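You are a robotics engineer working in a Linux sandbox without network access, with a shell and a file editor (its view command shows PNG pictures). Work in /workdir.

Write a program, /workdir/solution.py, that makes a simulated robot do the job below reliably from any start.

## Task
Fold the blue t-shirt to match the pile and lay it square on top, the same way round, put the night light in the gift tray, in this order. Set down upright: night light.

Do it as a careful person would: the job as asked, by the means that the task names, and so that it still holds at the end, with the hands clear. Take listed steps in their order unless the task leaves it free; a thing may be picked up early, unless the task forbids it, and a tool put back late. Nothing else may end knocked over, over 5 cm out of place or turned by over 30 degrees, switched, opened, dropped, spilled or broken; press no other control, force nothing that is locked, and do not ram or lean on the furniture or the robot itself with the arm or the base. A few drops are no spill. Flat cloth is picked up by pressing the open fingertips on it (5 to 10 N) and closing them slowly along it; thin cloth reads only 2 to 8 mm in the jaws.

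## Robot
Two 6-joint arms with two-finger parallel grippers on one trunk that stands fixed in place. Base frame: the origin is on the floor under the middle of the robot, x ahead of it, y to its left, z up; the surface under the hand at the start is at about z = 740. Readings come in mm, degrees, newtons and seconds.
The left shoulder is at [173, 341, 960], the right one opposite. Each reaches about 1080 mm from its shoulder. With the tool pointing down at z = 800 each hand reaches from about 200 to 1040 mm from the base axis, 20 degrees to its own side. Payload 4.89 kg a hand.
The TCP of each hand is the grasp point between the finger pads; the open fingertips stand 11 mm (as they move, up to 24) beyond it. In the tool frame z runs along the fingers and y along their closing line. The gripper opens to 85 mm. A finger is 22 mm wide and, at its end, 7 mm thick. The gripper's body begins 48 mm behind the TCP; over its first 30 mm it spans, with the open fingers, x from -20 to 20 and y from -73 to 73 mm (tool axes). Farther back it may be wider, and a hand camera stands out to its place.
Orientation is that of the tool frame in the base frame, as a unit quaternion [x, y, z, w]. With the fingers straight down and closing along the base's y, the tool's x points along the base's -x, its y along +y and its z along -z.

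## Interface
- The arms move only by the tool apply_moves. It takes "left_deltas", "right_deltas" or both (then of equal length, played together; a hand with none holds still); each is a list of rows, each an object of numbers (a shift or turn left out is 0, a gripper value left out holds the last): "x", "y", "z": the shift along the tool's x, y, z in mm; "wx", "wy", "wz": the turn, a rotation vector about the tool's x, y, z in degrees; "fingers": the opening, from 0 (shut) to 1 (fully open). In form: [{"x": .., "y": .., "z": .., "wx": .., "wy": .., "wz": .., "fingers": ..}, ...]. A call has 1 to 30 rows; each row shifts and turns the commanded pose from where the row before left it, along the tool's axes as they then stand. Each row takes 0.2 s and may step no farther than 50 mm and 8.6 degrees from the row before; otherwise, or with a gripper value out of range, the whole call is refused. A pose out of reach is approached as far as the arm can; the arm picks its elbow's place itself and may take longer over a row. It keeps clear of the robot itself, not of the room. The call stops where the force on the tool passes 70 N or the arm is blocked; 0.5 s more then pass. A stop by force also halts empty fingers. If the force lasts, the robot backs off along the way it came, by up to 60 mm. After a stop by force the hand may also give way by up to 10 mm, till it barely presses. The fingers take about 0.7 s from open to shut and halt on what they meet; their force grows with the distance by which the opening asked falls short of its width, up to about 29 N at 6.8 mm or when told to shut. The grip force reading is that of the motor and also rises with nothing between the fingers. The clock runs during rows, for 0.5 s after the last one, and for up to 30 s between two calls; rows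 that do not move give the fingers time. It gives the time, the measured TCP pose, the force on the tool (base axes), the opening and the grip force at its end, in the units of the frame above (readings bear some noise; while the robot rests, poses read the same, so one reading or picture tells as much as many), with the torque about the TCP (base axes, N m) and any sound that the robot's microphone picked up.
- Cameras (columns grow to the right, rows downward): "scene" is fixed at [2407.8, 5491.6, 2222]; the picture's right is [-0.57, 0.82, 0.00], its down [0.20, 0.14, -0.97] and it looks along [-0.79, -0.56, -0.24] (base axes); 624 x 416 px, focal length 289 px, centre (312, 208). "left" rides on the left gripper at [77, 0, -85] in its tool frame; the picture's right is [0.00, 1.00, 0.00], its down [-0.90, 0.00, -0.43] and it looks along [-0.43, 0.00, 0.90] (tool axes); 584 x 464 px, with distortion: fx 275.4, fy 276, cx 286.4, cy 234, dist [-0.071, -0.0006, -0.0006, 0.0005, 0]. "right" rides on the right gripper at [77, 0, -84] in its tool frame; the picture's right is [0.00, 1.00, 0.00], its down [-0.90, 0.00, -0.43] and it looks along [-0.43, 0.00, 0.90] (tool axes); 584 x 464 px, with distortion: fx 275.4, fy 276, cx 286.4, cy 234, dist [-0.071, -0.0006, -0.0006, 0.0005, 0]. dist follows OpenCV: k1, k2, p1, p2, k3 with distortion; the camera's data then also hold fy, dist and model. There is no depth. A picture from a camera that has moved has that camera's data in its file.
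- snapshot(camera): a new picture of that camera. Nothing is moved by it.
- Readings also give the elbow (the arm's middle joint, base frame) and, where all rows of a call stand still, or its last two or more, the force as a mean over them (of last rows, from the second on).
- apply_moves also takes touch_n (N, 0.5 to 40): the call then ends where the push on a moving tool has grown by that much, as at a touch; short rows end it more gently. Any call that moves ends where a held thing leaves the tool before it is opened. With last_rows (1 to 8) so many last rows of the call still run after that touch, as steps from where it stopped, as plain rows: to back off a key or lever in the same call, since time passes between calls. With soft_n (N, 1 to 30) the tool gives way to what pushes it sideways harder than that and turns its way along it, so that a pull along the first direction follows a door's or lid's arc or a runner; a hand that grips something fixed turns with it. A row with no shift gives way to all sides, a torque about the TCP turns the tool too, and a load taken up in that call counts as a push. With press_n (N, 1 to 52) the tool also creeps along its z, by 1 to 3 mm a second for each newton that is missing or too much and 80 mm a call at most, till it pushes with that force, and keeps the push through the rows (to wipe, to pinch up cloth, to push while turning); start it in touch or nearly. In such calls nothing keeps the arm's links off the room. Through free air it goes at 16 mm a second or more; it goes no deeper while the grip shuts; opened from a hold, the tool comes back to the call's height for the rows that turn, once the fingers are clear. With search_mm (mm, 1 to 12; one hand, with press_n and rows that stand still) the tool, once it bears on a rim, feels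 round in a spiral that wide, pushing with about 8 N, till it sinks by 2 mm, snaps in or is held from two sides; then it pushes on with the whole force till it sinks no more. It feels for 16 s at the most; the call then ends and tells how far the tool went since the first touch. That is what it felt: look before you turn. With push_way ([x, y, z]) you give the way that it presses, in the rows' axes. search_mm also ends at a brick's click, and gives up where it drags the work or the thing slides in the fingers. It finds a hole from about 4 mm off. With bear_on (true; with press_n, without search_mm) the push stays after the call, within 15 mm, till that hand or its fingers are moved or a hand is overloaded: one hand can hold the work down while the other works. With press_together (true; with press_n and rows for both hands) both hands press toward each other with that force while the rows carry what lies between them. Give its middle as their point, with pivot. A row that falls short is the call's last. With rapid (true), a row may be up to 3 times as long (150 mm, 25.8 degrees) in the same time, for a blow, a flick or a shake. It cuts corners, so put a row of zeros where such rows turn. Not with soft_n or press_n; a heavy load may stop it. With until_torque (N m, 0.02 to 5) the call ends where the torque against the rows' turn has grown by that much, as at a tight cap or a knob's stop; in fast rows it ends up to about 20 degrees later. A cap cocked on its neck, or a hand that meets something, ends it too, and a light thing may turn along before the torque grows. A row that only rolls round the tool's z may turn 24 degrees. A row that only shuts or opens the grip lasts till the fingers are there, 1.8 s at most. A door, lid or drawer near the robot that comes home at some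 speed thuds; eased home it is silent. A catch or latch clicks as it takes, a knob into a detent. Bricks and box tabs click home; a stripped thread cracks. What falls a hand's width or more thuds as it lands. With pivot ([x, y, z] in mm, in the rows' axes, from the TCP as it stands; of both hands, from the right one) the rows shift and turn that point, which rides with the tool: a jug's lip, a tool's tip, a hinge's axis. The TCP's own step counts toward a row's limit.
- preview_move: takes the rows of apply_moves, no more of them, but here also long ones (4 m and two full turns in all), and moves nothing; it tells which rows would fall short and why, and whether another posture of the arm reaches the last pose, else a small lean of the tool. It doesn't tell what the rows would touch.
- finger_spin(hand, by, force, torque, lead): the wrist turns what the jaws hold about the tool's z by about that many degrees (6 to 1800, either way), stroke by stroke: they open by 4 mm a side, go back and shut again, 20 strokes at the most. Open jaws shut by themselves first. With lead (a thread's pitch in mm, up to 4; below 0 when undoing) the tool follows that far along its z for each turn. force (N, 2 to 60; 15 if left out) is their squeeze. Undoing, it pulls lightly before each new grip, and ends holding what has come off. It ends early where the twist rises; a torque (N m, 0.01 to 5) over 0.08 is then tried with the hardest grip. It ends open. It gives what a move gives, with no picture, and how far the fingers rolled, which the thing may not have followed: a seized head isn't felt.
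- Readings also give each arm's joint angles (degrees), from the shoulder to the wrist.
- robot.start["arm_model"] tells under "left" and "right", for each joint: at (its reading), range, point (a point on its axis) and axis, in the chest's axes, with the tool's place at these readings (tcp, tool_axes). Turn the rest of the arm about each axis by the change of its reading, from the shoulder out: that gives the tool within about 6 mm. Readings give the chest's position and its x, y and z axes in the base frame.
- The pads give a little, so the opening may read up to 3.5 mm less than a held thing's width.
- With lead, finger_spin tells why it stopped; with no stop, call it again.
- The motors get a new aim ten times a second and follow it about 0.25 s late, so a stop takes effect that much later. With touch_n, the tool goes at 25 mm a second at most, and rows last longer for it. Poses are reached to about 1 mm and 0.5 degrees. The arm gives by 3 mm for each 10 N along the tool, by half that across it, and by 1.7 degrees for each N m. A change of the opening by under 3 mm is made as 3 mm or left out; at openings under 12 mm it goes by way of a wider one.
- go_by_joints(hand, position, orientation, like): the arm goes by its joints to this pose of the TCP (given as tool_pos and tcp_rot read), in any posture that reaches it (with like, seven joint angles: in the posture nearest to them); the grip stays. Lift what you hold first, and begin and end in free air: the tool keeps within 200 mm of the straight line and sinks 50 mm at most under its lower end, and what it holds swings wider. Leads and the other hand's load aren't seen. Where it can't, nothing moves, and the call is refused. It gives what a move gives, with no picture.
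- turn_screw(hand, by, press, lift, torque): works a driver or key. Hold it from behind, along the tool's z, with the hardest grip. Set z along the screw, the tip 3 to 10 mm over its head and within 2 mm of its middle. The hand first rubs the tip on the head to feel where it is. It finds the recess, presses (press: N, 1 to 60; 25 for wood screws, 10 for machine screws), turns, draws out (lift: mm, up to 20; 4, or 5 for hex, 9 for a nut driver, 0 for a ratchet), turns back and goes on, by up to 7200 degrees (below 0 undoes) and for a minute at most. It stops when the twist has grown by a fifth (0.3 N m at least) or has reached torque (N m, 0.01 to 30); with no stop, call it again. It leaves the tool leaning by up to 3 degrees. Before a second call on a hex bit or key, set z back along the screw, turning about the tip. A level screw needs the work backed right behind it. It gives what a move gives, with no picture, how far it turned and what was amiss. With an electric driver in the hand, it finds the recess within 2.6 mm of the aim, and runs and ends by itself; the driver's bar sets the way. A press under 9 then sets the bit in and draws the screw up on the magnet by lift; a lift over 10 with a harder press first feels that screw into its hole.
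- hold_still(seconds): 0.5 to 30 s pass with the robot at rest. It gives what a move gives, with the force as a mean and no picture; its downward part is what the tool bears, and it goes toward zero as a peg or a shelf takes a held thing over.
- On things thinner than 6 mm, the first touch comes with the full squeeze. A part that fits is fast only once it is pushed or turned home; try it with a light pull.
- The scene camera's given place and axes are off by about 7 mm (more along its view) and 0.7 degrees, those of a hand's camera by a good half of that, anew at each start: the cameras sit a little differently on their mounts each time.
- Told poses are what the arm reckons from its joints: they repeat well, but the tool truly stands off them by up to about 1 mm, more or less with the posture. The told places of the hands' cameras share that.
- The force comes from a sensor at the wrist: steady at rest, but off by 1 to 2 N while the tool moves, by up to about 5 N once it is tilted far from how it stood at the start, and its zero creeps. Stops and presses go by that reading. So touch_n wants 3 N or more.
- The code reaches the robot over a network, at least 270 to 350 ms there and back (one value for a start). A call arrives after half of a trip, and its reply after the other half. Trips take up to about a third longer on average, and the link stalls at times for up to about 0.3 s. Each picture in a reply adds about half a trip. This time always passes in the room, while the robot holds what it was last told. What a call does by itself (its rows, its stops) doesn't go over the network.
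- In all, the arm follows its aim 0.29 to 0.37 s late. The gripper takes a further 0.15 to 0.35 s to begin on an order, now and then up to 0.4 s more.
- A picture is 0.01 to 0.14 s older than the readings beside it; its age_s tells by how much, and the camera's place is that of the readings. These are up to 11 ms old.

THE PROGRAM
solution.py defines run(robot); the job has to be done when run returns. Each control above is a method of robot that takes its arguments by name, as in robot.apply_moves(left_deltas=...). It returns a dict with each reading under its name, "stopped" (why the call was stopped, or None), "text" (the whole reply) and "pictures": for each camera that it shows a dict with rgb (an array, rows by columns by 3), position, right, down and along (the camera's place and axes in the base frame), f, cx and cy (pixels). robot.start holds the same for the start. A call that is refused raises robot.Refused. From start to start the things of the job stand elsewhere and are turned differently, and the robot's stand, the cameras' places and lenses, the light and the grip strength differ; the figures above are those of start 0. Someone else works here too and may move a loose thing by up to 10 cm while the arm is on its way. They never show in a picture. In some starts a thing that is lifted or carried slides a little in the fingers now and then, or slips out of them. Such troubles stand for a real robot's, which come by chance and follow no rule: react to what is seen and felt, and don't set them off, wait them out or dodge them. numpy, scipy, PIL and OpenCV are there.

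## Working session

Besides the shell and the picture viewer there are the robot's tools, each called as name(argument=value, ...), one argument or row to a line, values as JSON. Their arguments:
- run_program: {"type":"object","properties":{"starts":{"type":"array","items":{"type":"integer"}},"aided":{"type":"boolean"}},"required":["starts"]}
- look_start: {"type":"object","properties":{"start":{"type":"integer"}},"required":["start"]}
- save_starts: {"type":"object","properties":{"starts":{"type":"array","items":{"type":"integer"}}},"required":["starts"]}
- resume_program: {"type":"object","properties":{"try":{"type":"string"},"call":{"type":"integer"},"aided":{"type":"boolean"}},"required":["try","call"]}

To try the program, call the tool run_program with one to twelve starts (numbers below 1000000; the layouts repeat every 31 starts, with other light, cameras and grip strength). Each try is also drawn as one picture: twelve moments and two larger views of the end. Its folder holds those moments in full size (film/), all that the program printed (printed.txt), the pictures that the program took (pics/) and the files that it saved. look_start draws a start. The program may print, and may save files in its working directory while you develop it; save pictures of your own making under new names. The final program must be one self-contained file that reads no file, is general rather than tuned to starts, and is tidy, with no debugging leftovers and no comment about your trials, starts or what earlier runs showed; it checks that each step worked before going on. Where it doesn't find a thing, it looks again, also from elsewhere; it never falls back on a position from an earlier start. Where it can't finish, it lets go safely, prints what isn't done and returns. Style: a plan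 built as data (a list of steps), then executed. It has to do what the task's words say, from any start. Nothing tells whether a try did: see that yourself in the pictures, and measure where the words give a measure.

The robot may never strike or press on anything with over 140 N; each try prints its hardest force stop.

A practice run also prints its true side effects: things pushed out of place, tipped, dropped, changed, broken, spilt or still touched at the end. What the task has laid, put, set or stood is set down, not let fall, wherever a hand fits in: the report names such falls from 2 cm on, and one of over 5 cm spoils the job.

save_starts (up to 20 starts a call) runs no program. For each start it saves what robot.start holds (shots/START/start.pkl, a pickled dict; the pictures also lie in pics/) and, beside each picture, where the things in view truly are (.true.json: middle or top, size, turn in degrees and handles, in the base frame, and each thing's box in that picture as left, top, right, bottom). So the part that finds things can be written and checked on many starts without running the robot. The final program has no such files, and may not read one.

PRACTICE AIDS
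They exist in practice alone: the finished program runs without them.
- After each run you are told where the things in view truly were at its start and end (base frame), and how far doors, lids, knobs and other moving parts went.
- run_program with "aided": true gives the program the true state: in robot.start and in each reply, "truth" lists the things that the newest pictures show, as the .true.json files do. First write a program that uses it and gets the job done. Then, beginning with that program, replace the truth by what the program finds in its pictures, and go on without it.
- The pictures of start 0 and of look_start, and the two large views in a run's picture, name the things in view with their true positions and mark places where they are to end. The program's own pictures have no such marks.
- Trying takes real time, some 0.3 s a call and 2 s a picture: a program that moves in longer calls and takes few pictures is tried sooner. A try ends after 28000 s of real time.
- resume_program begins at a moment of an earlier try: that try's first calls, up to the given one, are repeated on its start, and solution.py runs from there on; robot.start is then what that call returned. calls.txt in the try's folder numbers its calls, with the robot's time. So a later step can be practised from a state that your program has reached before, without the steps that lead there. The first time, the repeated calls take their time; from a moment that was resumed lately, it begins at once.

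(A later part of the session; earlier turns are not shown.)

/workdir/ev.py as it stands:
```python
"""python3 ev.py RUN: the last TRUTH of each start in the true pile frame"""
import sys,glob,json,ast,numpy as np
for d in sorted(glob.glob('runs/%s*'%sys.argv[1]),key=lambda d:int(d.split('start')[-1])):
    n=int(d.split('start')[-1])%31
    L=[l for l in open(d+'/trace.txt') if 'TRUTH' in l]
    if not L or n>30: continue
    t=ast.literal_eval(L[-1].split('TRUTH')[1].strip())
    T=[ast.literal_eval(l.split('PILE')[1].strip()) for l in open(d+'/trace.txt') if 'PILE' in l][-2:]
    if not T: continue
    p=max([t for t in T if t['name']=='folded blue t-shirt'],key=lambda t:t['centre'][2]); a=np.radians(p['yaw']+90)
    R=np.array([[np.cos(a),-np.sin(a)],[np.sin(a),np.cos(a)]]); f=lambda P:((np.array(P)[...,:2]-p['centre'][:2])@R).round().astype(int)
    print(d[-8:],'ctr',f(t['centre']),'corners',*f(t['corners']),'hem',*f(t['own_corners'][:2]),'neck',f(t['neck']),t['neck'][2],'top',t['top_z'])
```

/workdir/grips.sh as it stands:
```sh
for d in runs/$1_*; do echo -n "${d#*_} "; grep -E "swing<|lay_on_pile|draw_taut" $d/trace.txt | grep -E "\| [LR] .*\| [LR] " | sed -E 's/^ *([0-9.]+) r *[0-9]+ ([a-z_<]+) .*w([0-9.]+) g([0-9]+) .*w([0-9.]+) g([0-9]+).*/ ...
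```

View /workdir/tmp/m1.png

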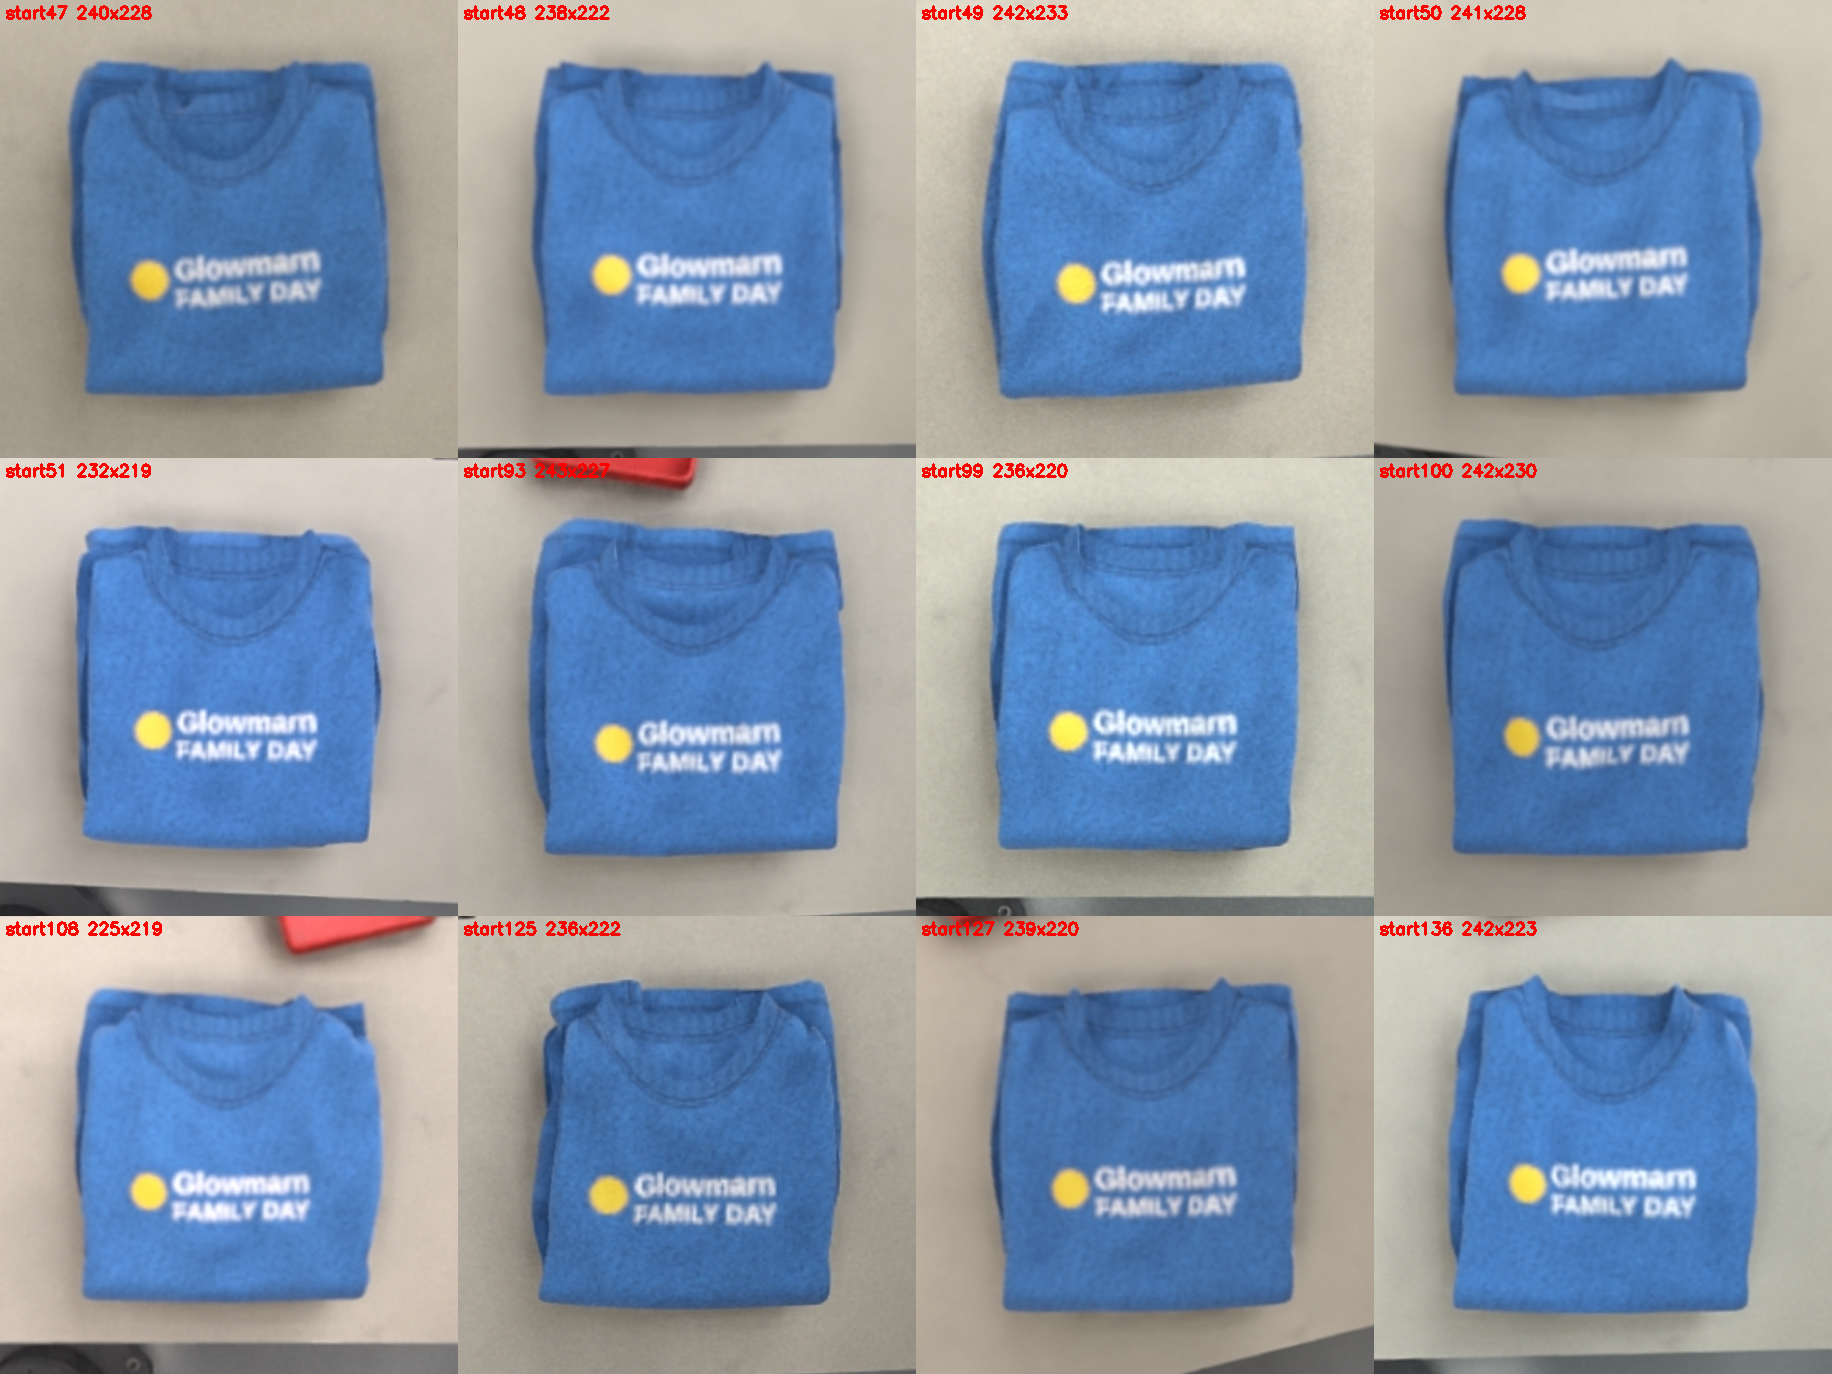

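run_program(
  starts=[99,100,49,51,78,79,81,124,126,128,131,137],
  aided=true,
)

```text
start 99: the program ran to its end; ended at 536 s after 271 calls; force stops 0; side effects: none; picture: runs/046_start99/film.png
truly, at the start (base frame, mm): blue t-shirt middle [723.0, -110.0, 742.0], its own corners (two of the hem, then the upper outer ends) [[458.0, -285.0, 742.0], [469.0, 79.0, 742.0], [858.0, 161.0, 743.0], [842.0, -388.0, 743.0]], the middle of its top edge [947.0, -116.0, 742.0], 100% lying open; night light middle [575.0, 305.0, 768.0], turned -136.0 degrees; works tray top [915.0, -490.0, 744.0], turned -114.0 degrees; folded blue t-shirt middle [567.0, -495.0, 771.0], turned -91.0 degrees; folded blue t-shirt middle [565.0, -504.0, 750.0], turned -94.0 degrees
truly, at the end (base frame, mm): blue t-shirt middle [556.0, -485.0, 792.0], its own corners (two of the hem, then the upper outer ends) [[679.0, -433.0, 791.0], [680.0, -513.0, 793.0], [559.0, -444.0, 786.0], [549.0, -527.0, 791.0]], the middle of its top edge [667.0, -484.0, 788.0], 29% lying open; night light middle [951.0, -391.0, 760.0], turned -158.0 degrees; works tray top [915.0, -490.0, 744.0], turned -114.0 degrees; folded blue t-shirt middle [568.0, -494.0, 771.0], turned -91.0 degrees; folded blue t-shirt middle [565.0, -503.0, 750.0], turned -93.0 degrees
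lay the shirt on the pile: the right hand lost its hold
stand the night light in the tray: the night light is not where it was
stand the night light in the tray: the right hand lost its hold
stand the night light in the tray: the night light is not to be seen
stand the night light in the tray: the night light is not to be seen
Not done: stand the night light in the tray (the night light is not to be seen)

start 100: the program ran to its end; ended at 537 s after 257 calls; force stops 0; side effects: none; picture: runs/046_start100/film.png
truly, at the start (base frame, mm): blue t-shirt middle [679.0, 41.0, 742.0], its own corners (two of the hem, then the upper outer ends) [[430.0, -156.0, 742.0], [409.0, 208.0, 742.0], [790.0, 323.0, 743.0], [821.0, -225.0, 743.0]], the middle of its top edge [903.0, 54.0, 742.0], 100% lying open; night light middle [782.0, 382.0, 768.0], turned -63.0 degrees; works tray top [892.0, -349.0, 744.0], turned -95.0 degrees; folded blue t-shirt middle [600.0, -375.0, 771.0], turned -88.0 degrees; folded blue t-shirt middle [598.0, -383.0, 750.0], turned -91.0 degrees; gift tray middle [892.0, -349.0, 751.0], turned -95.0 degrees
truly, at the end (base frame, mm): blue t-shirt middle [592.0, -359.0, 797.0], its own corners (two of the hem, then the upper outer ends) [[652.0, -202.0, 742.0], [609.0, -353.0, 789.0], [534.0, -337.0, 802.0], [660.0, -245.0, 742.0]], the middle of its top edge [600.0, -295.0, 810.0], 21% lying open; night light middle [892.0, -347.0, 772.0], turned -64.0 degrees; works tray top [892.0, -349.0, 744.0], turned -95.0 degrees; folded blue t-shirt middle [601.0, -376.0, 771.0], turned -88.0 degrees; folded blue t-shirt middle [599.0, -383.0, 750.0], turned -91.0 degrees
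lay the shirt on the pile: the left hand lost its hold
Not done: the shirt does not lie square on the pile

start 49: the program ran to its end; ended at 436 s after 205 calls; force stops 0; side effects: none; picture: runs/046_start49/film.png
truly, at the start (base frame, mm): blue t-shirt middle [722.0, 17.0, 742.0], its own corners (two of the hem, then the upper outer ends) [[474.0, -180.0, 742.0], [452.0, 184.0, 742.0], [832.0, 299.0, 743.0], [865.0, -249.0, 743.0]], the middle of its top edge [946.0, 31.0, 742.0], 100% lying open; night light middle [724.0, 392.0, 768.0], turned 164.0 degrees; works tray top [907.0, -409.0, 744.0], turned -98.0 degrees; folded blue t-shirt middle [595.0, -433.0, 771.0], turned -93.0 degrees; folded blue t-shirt middle [592.0, -445.0, 750.0], turned -96.0 degrees
truly, at the end (base frame, mm): blue t-shirt middle [581.0, -437.0, 792.0], its own corners (two of the hem, then the upper outer ends) [[704.0, -404.0, 792.0], [700.0, -487.0, 792.0], [568.0, -397.0, 786.0], [566.0, -465.0, 790.0]], the middle of its top edge [694.0, -449.0, 787.0], 28% lying open; night light middle [906.0, -407.0, 772.0], turned 163.0 degrees; works tray top [907.0, -409.0, 744.0], turned -98.0 degrees; folded blue t-shirt middle [595.0, -433.0, 771.0], turned -93.0 degrees; folded blue t-shirt middle [592.0, -445.0, 750.0], turned -96.0 degrees
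Done.

start 51: the program ran to its end; ended at 439 s after 215 calls; force stops 0; side effects: none; picture: runs/046_start51/film.png
truly, at the start (base frame, mm): blue t-shirt middle [757.0, 14.0, 742.0], its own corners (two of the hem, then the upper outer ends) [[505.0, -178.0, 742.0], [490.0, 186.0, 742.0], [873.0, 293.0, 743.0], [895.0, -255.0, 743.0]], the middle of its top edge [981.0, 23.0, 742.0], 100% lying open; night light middle [595.0, 361.0, 768.0], turned 47.0 degrees; works tray top [930.0, -404.0, 744.0], turned -71.0 degrees; folded blue t-shirt middle [619.0, -425.0, 771.0], turned -91.0 degrees; folded blue t-shirt middle [617.0, -434.0, 750.0], turned -94.0 degrees
truly, at the end (base frame, mm): blue t-shirt middle [606.0, -427.0, 793.0], its own corners (two of the hem, then the upper outer ends) [[744.0, -369.0, 793.0], [724.0, -469.0, 793.0], [599.0, -403.0, 786.0], [591.0, -461.0, 791.0]], the middle of its top edge [715.0, -428.0, 788.0], 29% lying open; night light middle [931.0, -405.0, 772.0], turned 48.0 degrees; works tray top [930.0, -404.0, 744.0], turned -71.0 degrees; folded blue t-shirt middle [619.0, -425.0, 771.0], turned -91.0 degrees; folded blue t-shirt middle [617.0, -434.0, 750.0], turned -94.0 degrees
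Done.

start 78: the program ran to its end; ended at 440 s after 214 calls; force stops 0; side effects: none; picture: runs/046_start78/film.png
truly, at the start (base frame, mm): blue t-shirt middle [723.0, -1.0, 742.0], its own corners (two of the hem, then the upper outer ends) [[461.0, -180.0, 742.0], [466.0, 184.0, 742.0], [853.0, 272.0, 743.0], [846.0, -277.0, 743.0]], the middle of its top edge [947.0, -4.0, 742.0], 100% lying open; night light middle [793.0, 416.0, 768.0], turned -71.0 degrees; works tray top [921.0, -425.0, 744.0], turned -61.0 degrees; folded blue t-shirt middle [589.0, -384.0, 771.0], turned -87.0 degrees; folded blue t-shirt middle [589.0, -390.0, 750.0], turned -89.0 degrees
truly, at the end (base frame, mm): blue t-shirt middle [578.0, -388.0, 792.0], its own corners (two of the hem, then the upper outer ends) [[692.0, -345.0, 791.0], [705.0, -435.0, 792.0], [583.0, -353.0, 786.0], [581.0, -436.0, 793.0]], the middle of its top edge [691.0, -382.0, 788.0], 28% lying open; night light middle [920.0, -422.0, 772.0], turned -73.0 degrees; works tray top [921.0, -425.0, 744.0], turned -61.0 degrees; folded blue t-shirt middle [589.0, -384.0, 771.0], turned -87.0 degrees; folded blue t-shirt middle [589.0, -390.0, 750.0], turned -89.0 degrees
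Done.

start 79: the program ran to its end; ended at 526 s after 249 calls; force stops 0; side effects: none; picture: runs/046_start79/film.png
truly, at the start (base frame, mm): blue t-shirt middle [730.0, 116.0, 742.0], its own corners (two of the hem, then the upper outer ends) [[474.0, -71.0, 742.0], [467.0, 293.0, 742.0], [852.0, 393.0, 743.0], [862.0, -156.0, 743.0]], the middle of its top edge [954.0, 120.0, 742.0], 100% lying open; night light middle [671.0, 433.0, 768.0], turned -165.0 degrees; works tray top [886.0, -355.0, 744.0], turned -101.0 degrees; folded blue t-shirt middle [575.0, -360.0, 771.0], turned -92.0 degrees; folded blue t-shirt middle [572.0, -370.0, 750.0], turned -94.0 degrees; gift tray middle [886.0, -355.0, 751.0], turned -101.0 degrees
truly, at the end (base frame, mm): blue t-shirt middle [564.0, -356.0, 794.0], its own corners (two of the hem, then the upper outer ends) [[688.0, -324.0, 792.0], [677.0, -404.0, 791.0], [537.0, -332.0, 786.0], [543.0, -389.0, 794.0]], the middle of its top edge [670.0, -361.0, 787.0], 27% lying open; night light middle [888.0, -354.0, 772.0], turned 167.0 degrees; works tray top [886.0, -355.0, 744.0], turned -101.0 degrees; folded blue t-shirt middle [575.0, -360.0, 771.0], turned -92.0 degrees; folded blue t-shirt middle [572.0, -370.0, 750.0], turned -94.0 degrees
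bring the night light within reach: the left hand lost its hold
bring the night light within reach: the night light is not where it was
Done.

start 81: the program ran to its end; ended at 460 s after 216 calls; force stops 0; side effects: none; picture: runs/046_start81/film.png
truly, at the start (base frame, mm): blue t-shirt middle [711.0, 90.0, 742.0], its own corners (two of the hem, then the upper outer ends) [[477.0, -124.0, 742.0], [430.0, 238.0, 742.0], [802.0, 378.0, 743.0], [872.0, -166.0, 743.0]], the middle of its top edge [933.0, 118.0, 742.0], 100% lying open; night light middle [678.0, 423.0, 768.0], turned 15.0 degrees; works tray top [902.0, -339.0, 744.0], turned -67.0 degrees; folded blue t-shirt middle [592.0, -393.0, 771.0], turned -81.0 degrees; folded blue t-shirt middle [595.0, -395.0, 750.0], turned -84.0 degrees
truly, at the end (base frame, mm): blue t-shirt middle [584.0, -401.0, 793.0], its own corners (two of the hem, then the upper outer ends) [[695.0, -341.0, 792.0], [715.0, -426.0, 793.0], [567.0, -374.0, 786.0], [568.0, -425.0, 790.0]], the middle of its top edge [693.0, -384.0, 787.0], 28% lying open; night light middle [902.0, -341.0, 772.0], turned 13.0 degrees; works tray top [902.0, -339.0, 744.0], turned -67.0 degrees; folded blue t-shirt middle [593.0, -393.0, 771.0], turned -81.0 degrees; folded blue t-shirt middle [595.0, -395.0, 750.0], turned -84.0 degrees
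Done.

start 124: the program ran to its end; ended at 506 s after 247 calls; force stops 0; side effects: none; picture: runs/046_start124/film.png
truly, at the start (base frame, mm): blue t-shirt middle [727.0, 82.0, 742.0], its own corners (two of the hem, then the upper outer ends) [[469.0, -103.0, 742.0], [466.0, 262.0, 743.0], [852.0, 357.0, 743.0], [856.0, -191.0, 743.0]], the middle of its top edge [951.0, 84.0, 742.0], 100% lying open; night light middle [779.0, 488.0, 768.0], turned -94.0 degrees; works tray top [816.0, -315.0, 744.0], turned -102.0 degrees; folded blue t-shirt middle [588.0, -352.0, 771.0], turned -92.0 degrees; folded blue t-shirt middle [585.0, -362.0, 750.0], turned -95.0 degrees; t-shirt carton middle [1060.0, 540.0, 800.0], turned -86.0 degrees; gift tray middle [816.0, -315.0, 751.0], turned -102.0 degrees
truly, at the end (base frame, mm): blue t-shirt middle [575.0, -351.0, 794.0], its own corners (two of the hem, then the upper outer ends) [[693.0, -317.0, 795.0], [683.0, -392.0, 791.0], [549.0, -356.0, 786.0], [553.0, -376.0, 799.0]], the middle of its top edge [685.0, -349.0, 787.0], 27% lying open; night light middle [818.0, -313.0, 772.0], turned -118.0 degrees; works tray top [816.0, -315.0, 744.0], turned -102.0 degrees; folded blue t-shirt middle [588.0, -352.0, 771.0], turned -92.0 degrees; folded blue t-shirt middle [585.0, -362.0, 750.0], turned -95.0 degrees
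bring the night light within reach: the left hand lost its hold
Done.

start 126: the program ran to its end; ended at 454 s after 216 calls; force stops 0; side effects: none; picture: runs/046_start126/film.png
truly, at the start (base frame, mm): blue t-shirt middle [685.0, 33.0, 742.0], its own corners (two of the hem, then the upper outer ends) [[429.0, -155.0, 742.0], [422.0, 210.0, 742.0], [806.0, 310.0, 743.0], [818.0, -239.0, 743.0]], the middle of its top edge [909.0, 38.0, 742.0], 100% lying open; night light middle [786.0, 386.0, 768.0], turned -89.0 degrees; works tray top [848.0, -423.0, 744.0], turned -58.0 degrees; folded blue t-shirt middle [579.0, -359.0, 771.0], turned -78.0 degrees; folded blue t-shirt middle [581.0, -360.0, 750.0], turned -81.0 degrees
truly, at the end (base frame, mm): blue t-shirt middle [568.0, -362.0, 792.0], its own corners (two of the hem, then the upper outer ends) [[691.0, -272.0, 792.0], [688.0, -362.0, 791.0], [550.0, -330.0, 786.0], [575.0, -407.0, 793.0]], the middle of its top edge [673.0, -334.0, 787.0], 29% lying open; night light middle [848.0, -421.0, 772.0], turned -89.0 degrees; works tray top [848.0, -423.0, 744.0], turned -58.0 degrees; folded blue t-shirt middle [579.0, -359.0, 771.0], turned -78.0 degrees; folded blue t-shirt middle [581.0, -360.0, 750.0], turned -81.0 degrees
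Done.

start 128: the program ran to its end; ended at 420 s after 208 calls; force stops 0; side effects: none; picture: runs/046_start128/film.png
truly, at the start (base frame, mm): blue t-shirt middle [734.0, 32.0, 742.0], its own corners (two of the hem, then the upper outer ends) [[482.0, -160.0, 742.0], [467.0, 204.0, 742.0], [850.0, 311.0, 743.0], [872.0, -237.0, 743.0]], the middle of its top edge [958.0, 41.0, 742.0], 100% lying open; night light middle [689.0, 375.0, 768.0], turned 62.0 degrees; works tray top [928.0, -358.0, 744.0], turned -86.0 degrees; folded blue t-shirt middle [644.0, -423.0, 771.0], turned -87.0 degrees; folded blue t-shirt middle [643.0, -430.0, 750.0], turned -90.0 degrees; gift tray middle [928.0, -358.0, 751.0], turned -86.0 degrees
truly, at the end (base frame, mm): blue t-shirt middle [634.0, -426.0, 793.0], its own corners (two of the hem, then the upper outer ends) [[752.0, -381.0, 792.0], [760.0, -470.0, 792.0], [611.0, -397.0, 786.0], [607.0, -460.0, 790.0]], the middle of its top edge [739.0, -422.0, 788.0], 28% lying open; night light middle [930.0, -358.0, 772.0], turned 63.0 degrees; works tray top [928.0, -358.0, 744.0], turned -86.0 degrees; folded blue t-shirt middle [644.0, -424.0, 771.0], turned -87.0 degrees; folded blue t-shirt middle [643.0, -430.0, 750.0], turned -90.0 degrees
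Done.

start 131: the program ran to its end; ended at 440 s after 217 calls; force stops 0; side effects: none; picture: runs/046_start131/film.png
truly, at the start (base frame, mm): blue t-shirt middle [679.0, 41.0, 742.0], its own corners (two of the hem, then the upper outer ends) [[430.0, -156.0, 742.0], [409.0, 208.0, 742.0], [790.0, 323.0, 743.0], [821.0, -225.0, 743.0]], the middle of its top edge [903.0, 54.0, 742.0], 100% lying open; night light middle [782.0, 382.0, 768.0], turned -63.0 degrees; works tray top [892.0, -349.0, 744.0], turned -95.0 degrees; folded blue t-shirt middle [600.0, -375.0, 771.0], turned -88.0 degrees; folded blue t-shirt middle [598.0, -383.0, 750.0], turned -91.0 degrees; gift tray middle [892.0, -349.0, 751.0], turned -95.0 degrees
truly, at the end (base frame, mm): blue t-shirt middle [587.0, -372.0, 793.0], its own corners (two of the hem, then the upper outer ends) [[716.0, -313.0, 793.0], [714.0, -406.0, 792.0], [571.0, -345.0, 786.0], [557.0, -402.0, 791.0]], the middle of its top edge [697.0, -363.0, 787.0], 28% lying open; night light middle [893.0, -347.0, 772.0], turned -93.0 degrees; works tray top [892.0, -349.0, 744.0], turned -95.0 degrees; folded blue t-shirt middle [600.0, -375.0, 771.0], turned -88.0 degrees; folded blue t-shirt middle [598.0, -383.0, 750.0], turned -91.0 degrees
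Done.

start 137: the program ran to its end; ended at 481 s after 229 calls; force stops 0; side effects: none; picture: runs/046_start137/film.png
truly, at the start (base frame, mm): blue t-shirt middle [730.0, -19.0, 742.0], its own corners (two of the hem, then the upper outer ends) [[482.0, -217.0, 742.0], [460.0, 148.0, 743.0], [836.0, 260.0, 746.0], [873.0, -285.0, 743.0]], the middle of its top edge [953.0, -5.0, 742.0], 100% lying open; night light middle [854.0, 271.0, 768.0], turned 152.0 degrees; works tray top [880.0, -491.0, 744.0], turned -70.0 degrees; folded blue t-shirt middle [639.0, -472.0, 771.0], turned -94.0 degrees; folded blue t-shirt middle [636.0, -484.0, 750.0], turned -97.0 degrees; gift tray middle [880.0, -491.0, 751.0], turned -70.0 degrees
truly, at the end (base frame, mm): blue t-shirt middle [609.0, -514.0, 793.0], its own corners (two of the hem, then the upper outer ends) [[759.0, -454.0, 794.0], [737.0, -547.0, 792.0], [579.0, -512.0, 787.0], [600.0, -536.0, 800.0]], the middle of its top edge [682.0, -493.0, 792.0], 28% lying open; night light middle [880.0, -489.0, 772.0], turned 153.0 degrees; works tray top [880.0, -491.0, 744.0], turned -70.0 degrees; folded blue t-shirt middle [639.0, -472.0, 771.0], turned -94.0 degrees; folded blue t-shirt middle [636.0, -484.0, 750.0], turned -97.0 degrees
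Not done: the shirt does not lie square on the pile
```

```bash
cd /workdir; bash grips.sh 046; python3 ev.py 046; python3 fin2.py 046
```

```text
start100 3.2:20,2.0:21 2.4:21,2.8:21 3.2:18,3.2:20 3.2:19,3.6:21 8.4:3,6.4:17 8.4:4,6.4:17 0.0:16,6.4:17 4.0:20,7.2:2 4.0:20,4.4:21 4.0:20,4.4:21 4.0:20,4.8:21 4.0:20,4.4:21 4.0:20,4.4:21 4.4:20,4.4:21    pile grown by 42.0 
start124 3.2:30,3.2:41 1.6:29,2.4:28 3.2:34,3.2:34 3.2:33,3.2:34 7.2:10,7.2:23 6.8:10,7.2:22 6.8:10,7.2:21 6.8:10,7.2:22 7.2:10,6.8:21 7.2:11,7.2:22 7.2:10,6.8:21    pile grown by 40.0 
start126 2.8:40,3.1:38 2.8:40,2.4:35 3.1:38,3.1:40 3.1:37,3.1:40 8.0:5,8.0:5 8.0:5,8.0:5 4.9:38,8.0:5 4.9:38,8.0:4 4.9:38,8.4:6 4.9:38,8.0:6 4.9:39,8.0:6    pile grown by 29.0 
start128 3.3:33,3.3:39 3.3:32,2.1:39 3.3:38,3.3:39 3.3:39,3.3:39 6.0:17,6.9:24 6.0:17,6.9:24 6.0:16,6.9:23 6.0:17,6.9:23 5.1:38,6.3:23 5.1:39,6.3:23 5.1:39,6.3:22    pile grown by 32.0 
start131 3.0:39,1.9:39 3.0:40,2.2:40 3.3:40,3.3:39 3.3:40,3.3:40 5.5:40,5.5:40 5.5:40,5.5:39 5.5:40,5.5:40 5.5:40,5.5:40 5.5:39,5.5:39 5.5:40,5.5:40 5.5:40,5.5:39    pile grown by 34.0 
start137 2.8:42,2.4:38 2.4:42,2.0:42 3.2:41,2.8:42 3.2:42,2.8:42 7.2:6,5.6:28 6.8:5,5.6:27 2.8:42,5.6:27 2.8:42,5.6:27 2.8:41,6.0:28 2.8:42,6.0:28 2.8:41,6.0:28    pile grown by 46.0 
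start49 3.1:39,2.1:39 2.8:39,2.1:39 3.1:36,3.1:39 3.1:36,3.1:39 6.6:15,6.3:15 6.3:14,6.3:15 6.3:14,6.3:15 6.3:14,6.3:15 6.3:14,6.3:16 6.3:14,6.6:16 6.3:14,6.6:15    pile grown by 31.0 
start51 3.2:22,2.3:23 2.9:22,2.3:23 3.2:23,3.2:22 3.2:23,3.2:23 6.5:14,7.6:22 5.9:13,7.2:20 6.5:13,7.2:22 5.9:13,7.2:21 6.5:13,7.2:21 6.5:14,7.2:20 6.5:13,7.2:21    pile grown by 35.0 
start78 3.2:42,2.9:42 2.9:40,1.9:42 3.2:42,3.2:42 3.2:42,3.2:42 6.4:16,7.7:6 6.1:15,7.7:6 6.1:15,7.7:6 6.1:15,7.7:6 6.1:15,7.7:6 6.4:14,8.0:7 6.4:15,7.7:7    pile grown by 31.0 
start79 2.0:33,2.4:33 3.2:33,2.4:31 3.2:26,3.2:33 3.2:26,3.2:32 5.6:33,6.4:16 5.6:33,6.0:17 5.6:33,6.0:17 5.6:32,6.4:17 5.6:33,6.4:17 5.6:33,6.4:18 5.6:33,6.4:18    pile grown by 38.0 
start81 2.4:30,2.0:30 3.3:30,2.4:29 3.3:30,3.3:26 3.3:30,3.3:26 5.9:15,6.8:26 5.9:16,6.4:26 5.9:15,6.4:26 5.9:15,6.8:25 5.9:15,6.8:26 5.9:16,6.8:26 5.9:15,6.8:26    pile grown by 34.0 
start99 3.6:18,3.6:19 3.2:20,2.0:20 3.2:20,3.2:18 3.6:19,3.2:18 8.0:6,8.3:4 7.7:6,8.0:4 7.7:6,8.0:4 7.7:5,8.0:4 7.7:5,8.3:4 7.7:5,5.3:1 7.7:4,0.0:12    pile grown by 29.0 
_start49 ctr [-14  -5] corners [111  99] [-116   98] [-110 -104] [ 112 -110] hem [107  35] [108 -48] neck [100 -11] 787 top 812
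_start51 ctr [-13  -2] corners [ 112 -105] [124 108] [-117  100] [-111 -103] hem [124  58] [106 -42] neck [96 -1] 788 top 815
_start78 ctr [-11  -3] corners [ 109 -114] [115  98] [-110  104] [-113  -98] hem [105  34] [113 -57] neck [102  -3] 788 top 813
_start79 ctr [-11   4] corners [112 103] [-107  108] [-106  -95] [ 109 -104] hem [112  40] [103 -40] neck [95  2] 787 top 819
_start81 ctr [-10  -6] corners [ 110 -114] [117  96] [-106   93] [-109 -108] hem [109  35] [115 -52] neck [100  -7] 787 top 818
_start99 ctr [-12   9] corners [127 -80] [112 121] [-114  107] [-114  -96] hem [110  63] [112 -17] neck [99 12] 788 top 814
start100 ctr [-8 17] corners [  48 -123] [ 57 172] [-92 131] [-57 -77] hem [ 57 172] [ 9 23] neck [ 2 81] 810 top 846
start124 ctr [-13   1] corners [113 101] [-114  106] [-109  -97] [ 103 -101] hem [104  39] [ 96 -37] neck [97  6] 787 top 815
start126 ctr [-11  -1] corners [120 -89] [117 119] [-117   95] [-112 -106] hem [128  62] [106 -26] neck [97  5] 787 top 811
start128 ctr [-10  -1] corners [ 112 -114] [117  99] [-107  105] [-109  -98] hem [110  37] [113 -52] neck [95 -3] 788 top 821
start131 ctr [-13   3] corners [ 114 -101] [117 112] [-113  103] [-114 -100] hem [118  58] [113 -35] neck [97  9] 787 top 814
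start137 ctr [-27 -44] corners [ 109 -116] [114  87] [-137   28] [ -55 -149] hem [118  26] [103 -68] neck [ 44 -18] 792 top 832
```

```bash
cd /workdir; for s in 99 100 126 78 49 124 137 131; do echo $s; sed -n '/== lay the shirt/,/raised/p' runs/046_start$s/trace.txt | grep -E "sweep_up|squeeze" | tail -n +4 | sed -E 's/\[[^]]*\] F\[([^]]*) ([^] ]*)\]/Fz\2/g; s/ r *[0-9]+ / /' | cut -c1-110; done
```

```text
99
 227.7 sweep_up<pinch         | L Fz7. w7.1 g16 | R Fz7. w8.0 g9 {'press_n': 8} 
 232.4 set_jaws<squeeze       | L Fz0. w8.3 g6 | R Fz2. w8.3 g5  
 238.4 set_jaws<squeeze       | L Fz-0. w8.3 g7 | R Fz2. w8.3 g5  
 239.6 set_jaws<squeeze       | L Fz-0. w8.3 g7 | R Fz2. w8.3 g5  
 245.6 set_jaws<squeeze       | L Fz0. w8.3 g7 | R Fz2. w8.3 g5  
100
 242.0 sweep_up<pinch         | L Fz7. w6.8 g16 | R Fz8. w6.8 g18 {'press_n': 8} 
 244.9 set_jaws<squeeze       | L Fz2. w8.8 g4  
 250.8 set_jaws<squeeze       | L Fz2. w8.8 g3  
 251.9 set_jaws<squeeze       | L Fz2. w8.8 g4  
 257.8 set_jaws<squeeze       | L Fz2. w8.8 g3  
 309.6 sweep_up<pinch         | L Fz-0. w50.0 g0 | R Fz0. w50.4 g0  
 312.4 sweep_up<pinch         | L Fz0. w50.0 g0 | R Fz2. w50.4 g0  
 315.3 sweep_up<pinch         | L Fz7. w51.2 g2 | R Fz7. w51.2 g2 {'press_n': 8} 
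 318.4 sweep_up<pinch         | L Fz7. w7.6 g5 | R Fz7. w7.2 g15 {'press_n': 8} 
 321.1 set_jaws<squeeze       | L Fz1. w7.6 g3 | R Fz2. w8.4 g5  
 327.0 set_jaws<squeeze       | L Fz1. w7.6 g3 | R Fz2. w8.4 g5  
 328.1 set_jaws<squeeze       | L Fz1. w7.6 g3 | R Fz1. w8.4 g5  
 334.0 set_jaws<squeeze       | L Fz1. w7.6 g3 | R Fz2. w8.4 g4  
126
 236.7 sweep_up<pinch         | L Fz7. w7.3 g12 | R Fz7. w7.7 g15 {'press_n': 8} 
 240.0 set_jaws<squeeze       | L Fz2. w8.0 g5 | R Fz1. w8.4 g6  
 245.9 set_jaws<squeeze       | L Fz2. w8.0 g6 | R Fz1. w8.4 g6  
 247.3 set_jaws<squeeze       | L Fz2. w8.0 g6 | R Fz1. w8.4 g6  
 253.3 set_jaws<squeeze       | L Fz2. w8.0 g6 | R Fz1. w8.4 g6  
78
 221.2 sweep_up<pinch         | L Fz7. w6.7 g18 | R Fz7. w6.7 g17 {'press_n': 8} 
 224.1 set_jaws<squeeze       | R Fz1. w7.7 g7  
 230.1 set_jaws<squeeze       | R Fz1. w8.0 g7  
 231.3 set_jaws<squeeze       | R Fz1. w8.0 g7  
 237.3 set_jaws<squeeze       | R Fz1. w7.7 g7  
49
 233.4 sweep_up<pinch         | L Fz7. w7.3 g18 | R Fz7. w7.3 g18 {'press_n': 8} 
124
 231.3 sweep_up<pinch         | L Fz7. w6.8 g14 | R Fz7. w7.6 g24 {'press_n': 8} 
 234.1 set_jaws<squeeze       | L Fz2. w7.2 g11  
 240.1 set_jaws<squeeze       | L Fz2. w7.2 g11  
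 242.0 set_jaws<squeeze       | L Fz2. w7.2 g11  
 248.0 set_jaws<squeeze       | L Fz2. w7.2 g11  
137
 246.8 sweep_up<pinch         | L Fz8. w6.8 g14 | R Fz7. w6.8 g17 {'press_n': 8} 
 249.7 set_jaws<squeeze       | L Fz0. w7.2 g8 | R Fz2. w6.8 g12  
 255.8 set_jaws<squeeze       | L Fz1. w7.2 g8 | R Fz1. w6.0 g28  
 257.1 set_jaws<squeeze       | L Fz1. w7.2 g7  
 263.1 set_jaws<squeeze       | L Fz0. w7.2 g7  
131
 239.8 sweep_up<pinch         | L Fz8. w7.0 g15 | R Fz7. w7.8 g15 {'press_n': 8} 
 243.2 set_jaws<squeeze       | L Fz-0. w8.1 g7 | R Fz1. w8.1 g7  
 244.8 set_jaws<squeeze       | L Fz0. w5.9 g39 | R Fz2. w5.9 g40  
```

```bash
cd /workdir; for s in 99 79 124; do echo $s; sed -n '/== bring the night/,$p' runs/046_start$s/trace.txt | grep -vE "park|overviews" | cut -c1-170 | head -48; done
```

```text
99
   == bring the night light within reach
 371.9 r2870 look<find              | R [ 923. -485.  950.] F[ 0. -0.  1.] w85.2 g0  
   tray [ 915.9 -490.4  760. ] -24
 378.9 r2878 look<find              | L [631. 305. 916.] F[ 0.  0. -0.] w85.2 g0  
   light [575.7 306.2 776. ]
 381.7 r2882 take_light<shift_light | L [575. 307. 880.] F[ 1.  1. -1.] w70.4 g0  
   dome [573.9 307.7 776. ] 857
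 383.8 r2884 take_light<shift_light | L [575. 307. 815.] F[ 0.  0. -1.] w70.4 g0  
   dome [574.5 307.8 776. ] 992
 388.1 r2890 take_light<shift_light | L [574. 308. 750.] F[ 1.  1. -1.] w70.4 g0 {'touch_n': 6} 
 390.5 r2892 set_jaws<take_light    | L [574. 308. 750.] F[ 1.  1. -1.] w39.6 g20  
 394.5 r2897 shift_light<hand_light_over | L [819.  -2. 765.] F[ 1.  1. -1.] w39.6 g20  
 396.1 r2899 set_down<shift_light   | L [819.  -2. 755.] F[ 2.  1. -1.] w39.6 g20 {'touch_n': 4} 
 398.5 r2902 set_down<shift_light   | L [819.  -2. 751.] F[ 1.  0. -1.] w39.6 g20 {'touch_n': 4} stopped in row 7 (left hand): the force on the tool changed by as much as
 400.1 r2903 set_jaws<set_down      | L [819.  -2. 751.] F[ 1.  0. -2.] w57.1 g0  
 401.6 r2905 rise<set_down          | L [819.  -1. 869.] F[ 1.  0. -2.] w57.6 g0  
 409.0 r2912 look<find              | R [839. -20. 924.] F[ 1. -1.  1.] w85.2 g0  
   light [818.9  -2.1 776. ]
   == stand the night light in the tray
 413.1 r2915 look<find              | R [ 922. -487.  948.] F[-0. -1.  0.] w85.2 g0  
   tray [ 915.7 -490.6  760. ] -24
 417.0 r2919 look<find              | R [839. -20. 924.] F[ 1. -1.  1.] w85.2 g0  
   light [819.4  -1.7 776. ]
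 419.5 r2924 take_light<put_light_in_tray | R [820.  -1. 880.] F[ 0. -0.  0.] w70.0 g0  
   dome [819.2  -1.8 776. ] 817
 421.6 r2927 take_light<put_light_in_tray | R [819.  -2. 815.] F[ 1. -0. -0.] w70.0 g0  
 423.5 r2931 set_jaws<let_go        | L [ 478.  429. 1020.] F[ 0.  1. -1.] w85.2 g0  
 425.9 r2934 set_jaws<let_go        | R [819.  -0. 815.] F[ 1. -0. -0.] w85.2 g0  
 427.2 r2936 rise<let_go            | R [818.  -1. 889.] F[ 0. -0.  1.] w85.2 g0  
   == stand the night light in the tray
 434.0 r2944 look<find              | R [ 920. -488.  947.] F[ 0. -0.  0.] w85.2 g0  
   tray [ 915.7 -490.7  760. ] -24
 438.1 r2949 look<find              | R [843. -21. 923.] F[ 0. -0.  1.] w85.2 g0  
   light [814.6  90.  776. ]
 440.9 r2953 take_light<put_light_in_tray | R [814.  90. 881.] F[ 1. -1.  0.] w70.0 g0  
   dome [814.2  91.4 776. ] 911
 443.1 r2955 take_light<put_light_in_tray | R [815.  92. 815.] F[ 1. -0.  1.] w70.0 g0  
   dome [815.2  91.6 776. ] 1076
 447.4 r2963 take_light<put_light_in_tray | R [815.  91. 750.] F[ 0. -0.  0.] w70.0 g0 {'touch_n': 6} 
 449.5 r2965 set_jaws<take_light    | R [815.  91. 750.] F[ 0. -0.  0.] w39.3 g20  
 454.3 r2971 put_light_in_tray<<module> | R [ 916. -422.  790.] F[0. 0. 0.] w3.6 g2  stopped in row 20 (right hand): the held thing left the tool; the commanded pose is n
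 455.5 r2972 set_jaws<let_go        | L [ 478.  429. 1020.] F[ 1.  1. -2.] w85.2 g0  
 457.1 r2973 set_jaws<let_go        | R [ 915. -423.  790.] F[ 0. -0.  1.] w16.0 g0  
 458.6 r2975 rise<let_go            | R [ 915. -423.  890.] F[ 1. -1. -0.] w16.0 g0  
   == stand the night light in the tray
 465.2 r2981 look<find              | R [ 920. -486.  948.] F[-0. -1.  0.] w84.8 g0  
   tray [ 916.  -490.4  760. ] -24
 472.5 r2988 look<find              | L [848. 101. 923.] F[ 1.  1. -1.] w85.2 g0  
79
   == bring the night light within reach
 382.2 r2707 look<find              | R [ 904. -353.  947.] F[ 0.  0. -0.] w85.3 g0  
   tray [ 884.  -355.7  760. ] -11
 389.7 r2718 look<find              | L [725. 563. 914.] F[ 1.  0. -1.] w85.3 g0  
   light [670.  561.4 776. ]
 392.6 r2722 take_light<shift_light | L [670. 561. 880.] F[ 0.  0. -0.] w70.4 g0  
   dome [668.7 563.5 776. ] 885
 395.0 r2725 take_light<shift_light | L [669. 563. 816.] F[0. 0. 1.] w70.4 g0  
   dome [668.9 563.9 776. ] 1023
 399.6 r2731 take_light<shift_light | L [669. 564. 750.] F[-0.  0. -0.] w70.0 g0 {'touch_n': 6} 
 402.0 r2733 set_jaws<take_light    | L [669. 564. 750.] F[-0.  0. -0.] w40.0 g33  
 404.8 r2737 shift_light<hand_light_over | L [721. 372. 766.] F[ 0.  1. -0.] w0.0 g23  stopped in row 8 (left hand): the held thing left the tool; the commanded pose is n
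 406.4 r2739 set_jaws<let_go        | L [721. 373. 766.] F[0. 1. 0.] w16.0 g0  
 408.5 r2741 set_jaws<let_go        | R [ 480. -429. 1020.] F[0. 0. 0.] w85.3 g0  
 410.2 r2743 rise<let_go            | L [721. 373. 890.] F[ 0.  1. -0.] w16.0 g0  
   == bring the night light within reach
 415.8 r2749 look<find              | R [ 902. -358.  947.] F[0. 0. 0.] w85.3 g0  
   tray [ 883.8 -356.   760. ] -11
 423.2 r2759 look<find              | L [724. 565. 917.] F[ 1.  1. -1.] w85.3 g0  
   light [683.8 444.  776. ]
 426.1 r2762 take_light<shift_light | L [684. 444. 880.] F[0. 1. 0.] w70.4 g0  
   dome [683.6 443.4 776. ] 884
 428.5 r2765 take_light<shift_light | L [682. 444. 815.] F[ 0.  1. -0.] w70.4 g0  
 431.9 r2769 set_jaws<let_go        | L [683. 444. 814.] F[ 1.  0. -0.] w85.3 g0  
 433.2 r2771 set_jaws<let_go        | R [ 480. -429. 1018.] F[-0.  0.  0.] w85.3 g0  
 434.6 r2773 rise<let_go            | L [683. 444. 890.] F[-0.  0. -0.] w85.3 g0  
   == bring the night light within reach
 440.2 r2779 look<find              | R [ 901. -359.  947.] F[ 0.  0. -0.] w85.3 g0  
   tray [ 883.9 -355.9  760. ] -11
 446.7 r2786 look<find              | L [740. 443. 916.] F[ 0.  1. -1.] w85.3 g0  
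   light [761.5 472.7 776. ]
 449.6 r2790 take_light<shift_light | L [761. 473. 880.] F[-0.  1.  0.] w70.4 g0  
   dome [761.6 473.7 776. ] 891
 452.0 r2794 take_light<shift_light | L [762. 473. 815.] F[0. 1. 0.] w70.4 g0  
   dome [762.  473.7 776. ] 1023
 456.4 r2800 take_light<shift_light | L [762. 473. 749.] F[0. 1. 0.] w70.4 g0 {'touch_n': 6} 
 458.3 r2803 set_jaws<take_light    | L [762. 473. 749.] F[0. 1. 0.] w39.6 g33  
 462.8 r2812 shift_light<hand_light_over | L [820.  -0. 766.] F[ 0.  1. -0.] w39.6 g32  
 464.4 r2815 set_down<shift_light   | L [821.  -0. 755.] F[-0.  0.  0.] w39.6 g33 {'touch_n': 4} 
 466.9 r2819 set_down<shift_light   | L [821.  -0. 750.] F[1. 1. 0.] w39.6 g32 {'touch_n': 4} stopped in row 8 (left hand): the force on the tool changed by as much as wa
 468.5 r2821 set_jaws<set_down      | L [821.  -0. 750.] F[ 0.  0. -0.] w58.4 g0  
 470.2 r2823 rise<set_down          | L [821.  -0. 870.] F[-0.  1. -0.] w58.4 g0  
 478.6 r2829 look<find              | R [842. -20. 924.] F[-0.  1.  0.] w85.3 g0  
   light [819.1  -0.2 776. ]
   == stand the night light in the tray
 482.3 r2833 look<find              | R [ 902. -360.  947.] F[-0.  1.  0.] w85.3 g0  
   tray [ 883.9 -355.9  760. ] -11
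 485.8 r2838 look<find              | R [839. -18. 925.] F[0. 0. 0.] w85.3 g0  
124
   == bring the night light within reach
 362.6 r2852 look<find              | R [ 856. -317.  943.] F[ 0. -0.  0.] w85.2 g0  
   tray [ 814.7 -313.9  760. ] -12
 369.1 r2860 look<find              | L [836. 490. 917.] F[ 0. -1.  1.] w84.8 g0  
   light [779.1 490.1 776. ]
 371.9 r2865 take_light<shift_light | L [779. 491. 880.] F[ 1. -0.  1.] w70.0 g0  
   dome [779.4 490.8 776. ] 972
 374.1 r2869 take_light<shift_light | L [779. 491. 815.] F[0. 0. 1.] w70.0 g0  
   dome [779.7 491.2 776. ] 1089
 378.5 r2874 take_light<shift_light | L [780. 492. 750.] F[1. 0. 1.] w70.0 g0 {'touch_n': 6} 
 381.2 r2878 set_jaws<take_light    | L [780. 491. 751.] F[1. 0. 1.] w40.0 g41  
 384.6 r2882 shift_light<hand_light_over | L [805. 187. 765.] F[0. 0. 1.] w0.0 g29  stopped in row 12 (left hand): the held thing left the tool; the commanded pose is now
 386.2 r2883 set_jaws<let_go        | L [805. 187. 765.] F[0. 0. 1.] w16.0 g0  
 387.4 r2884 set_jaws<let_go        | R [ 480. -428. 1019.] F[ 0. -0.  1.] w85.2 g0  
 389.0 r2885 rise<let_go            | L [805. 187. 890.] F[0. 0. 1.] w16.0 g0  
   == bring the night light within reach
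 394.9 r2889 look<find              | R [ 858. -316.  943.] F[ 1. -0. -1.] w85.2 g0  
   tray [ 814.9 -313.9  760. ] -12
 402.1 r2896 look<find              | L [836. 489. 915.] F[-1.  0.  2.] w85.2 g0  
 404.1 r2899 look<find              | L [836. 491. 955.] F[ 0. -0.  1.] w85.2 g0  
 406.8 r2902 look<find              | L [829. 463. 995.] F[0. 0. 0.] w85.2 g0  
 410.4 r2907 look<find              | L [828. 520. 993.] F[ 0. -1.  1.] w85.2 g0  
 422.1 r2919 look<find              | L [833. 242. 916.] F[ 0. -1.  1.] w85.2 g0  
   light [779.7 245.6 776. ]
 424.9 r2923 take_light<shift_light | L [780. 245. 880.] F[-0.  1.  1.] w70.4 g0  
   dome [779.2 246.4 776. ] 915
 427.1 r2927 take_light<shift_light | L [779. 246. 815.] F[ 0. -0.  1.] w70.4 g0  
   dome [719.4 203.1 776. ] 1108
 429.4 r2930 take_light<shift_light | L [720. 203. 815.] F[1. 0. 1.] w70.4 g0  
   dome [720.  202.8 776. ] 1055
 433.8 r2936 take_light<shift_light | L [720. 203. 750.] F[0. 0. 2.] w70.4 g0 {'touch_n': 6} 
 436.2 r2940 set_jaws<take_light    | L [720. 203. 750.] F[0. 0. 2.] w40.0 g40  
 439.2 r2943 shift_light<hand_light_over | L [821.   0. 766.] F[1. 0. 1.] w40.0 g41  
 440.8 r2946 set_down<shift_light   | L [821.   1. 755.] F[ 1. -0.  1.] w40.0 g41 {'touch_n': 4} 
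 443.1 r2949 set_down<shift_light   | L [821.   1. 750.] F[2. 0. 1.] w40.0 g41 {'touch_n': 4} stopped in row 7 (left hand): the force on the tool changed by as much as wa
 444.7 r2951 set_jaws<set_down      | L [821.   1. 750.] F[1. 0. 1.] w58.4 g0  
 446.3 r2953 rise<set_down          | L [821.   0. 870.] F[ 1. -0.  0.] w58.4 g0  
 448.1 r2954 look<find              | L [842.  19. 924.] F[1. 0. 0.] w85.2 g0  
   light [820.1   4.4 776. ]
   == stand the night light in the tray
 455.5 r2965 look<find              | R [ 859. -315.  943.] F[ 1. -0. -0.] w85.2 g0  
   tray [ 814.9 -314.   760. ] -12
 463.7 r2975 look<find              | L [840.  23. 925.] F[1. 0. 1.] w85.2 g0  
   light [820.5   4.1 776. ]
 471.9 r2986 take_light<put_light_in_tray | R [820.   4. 879.] F[ 0. -1. -0.] w70.4 g0  
   dome [816.2   2.1 776. ] 685
 474.0 r2988 take_light<put_light_in_tray | R [817.   2. 815.] F[ 1. -0.  0.] w70.4 g0  
   dome [818.    0.8 776. ] 963
```

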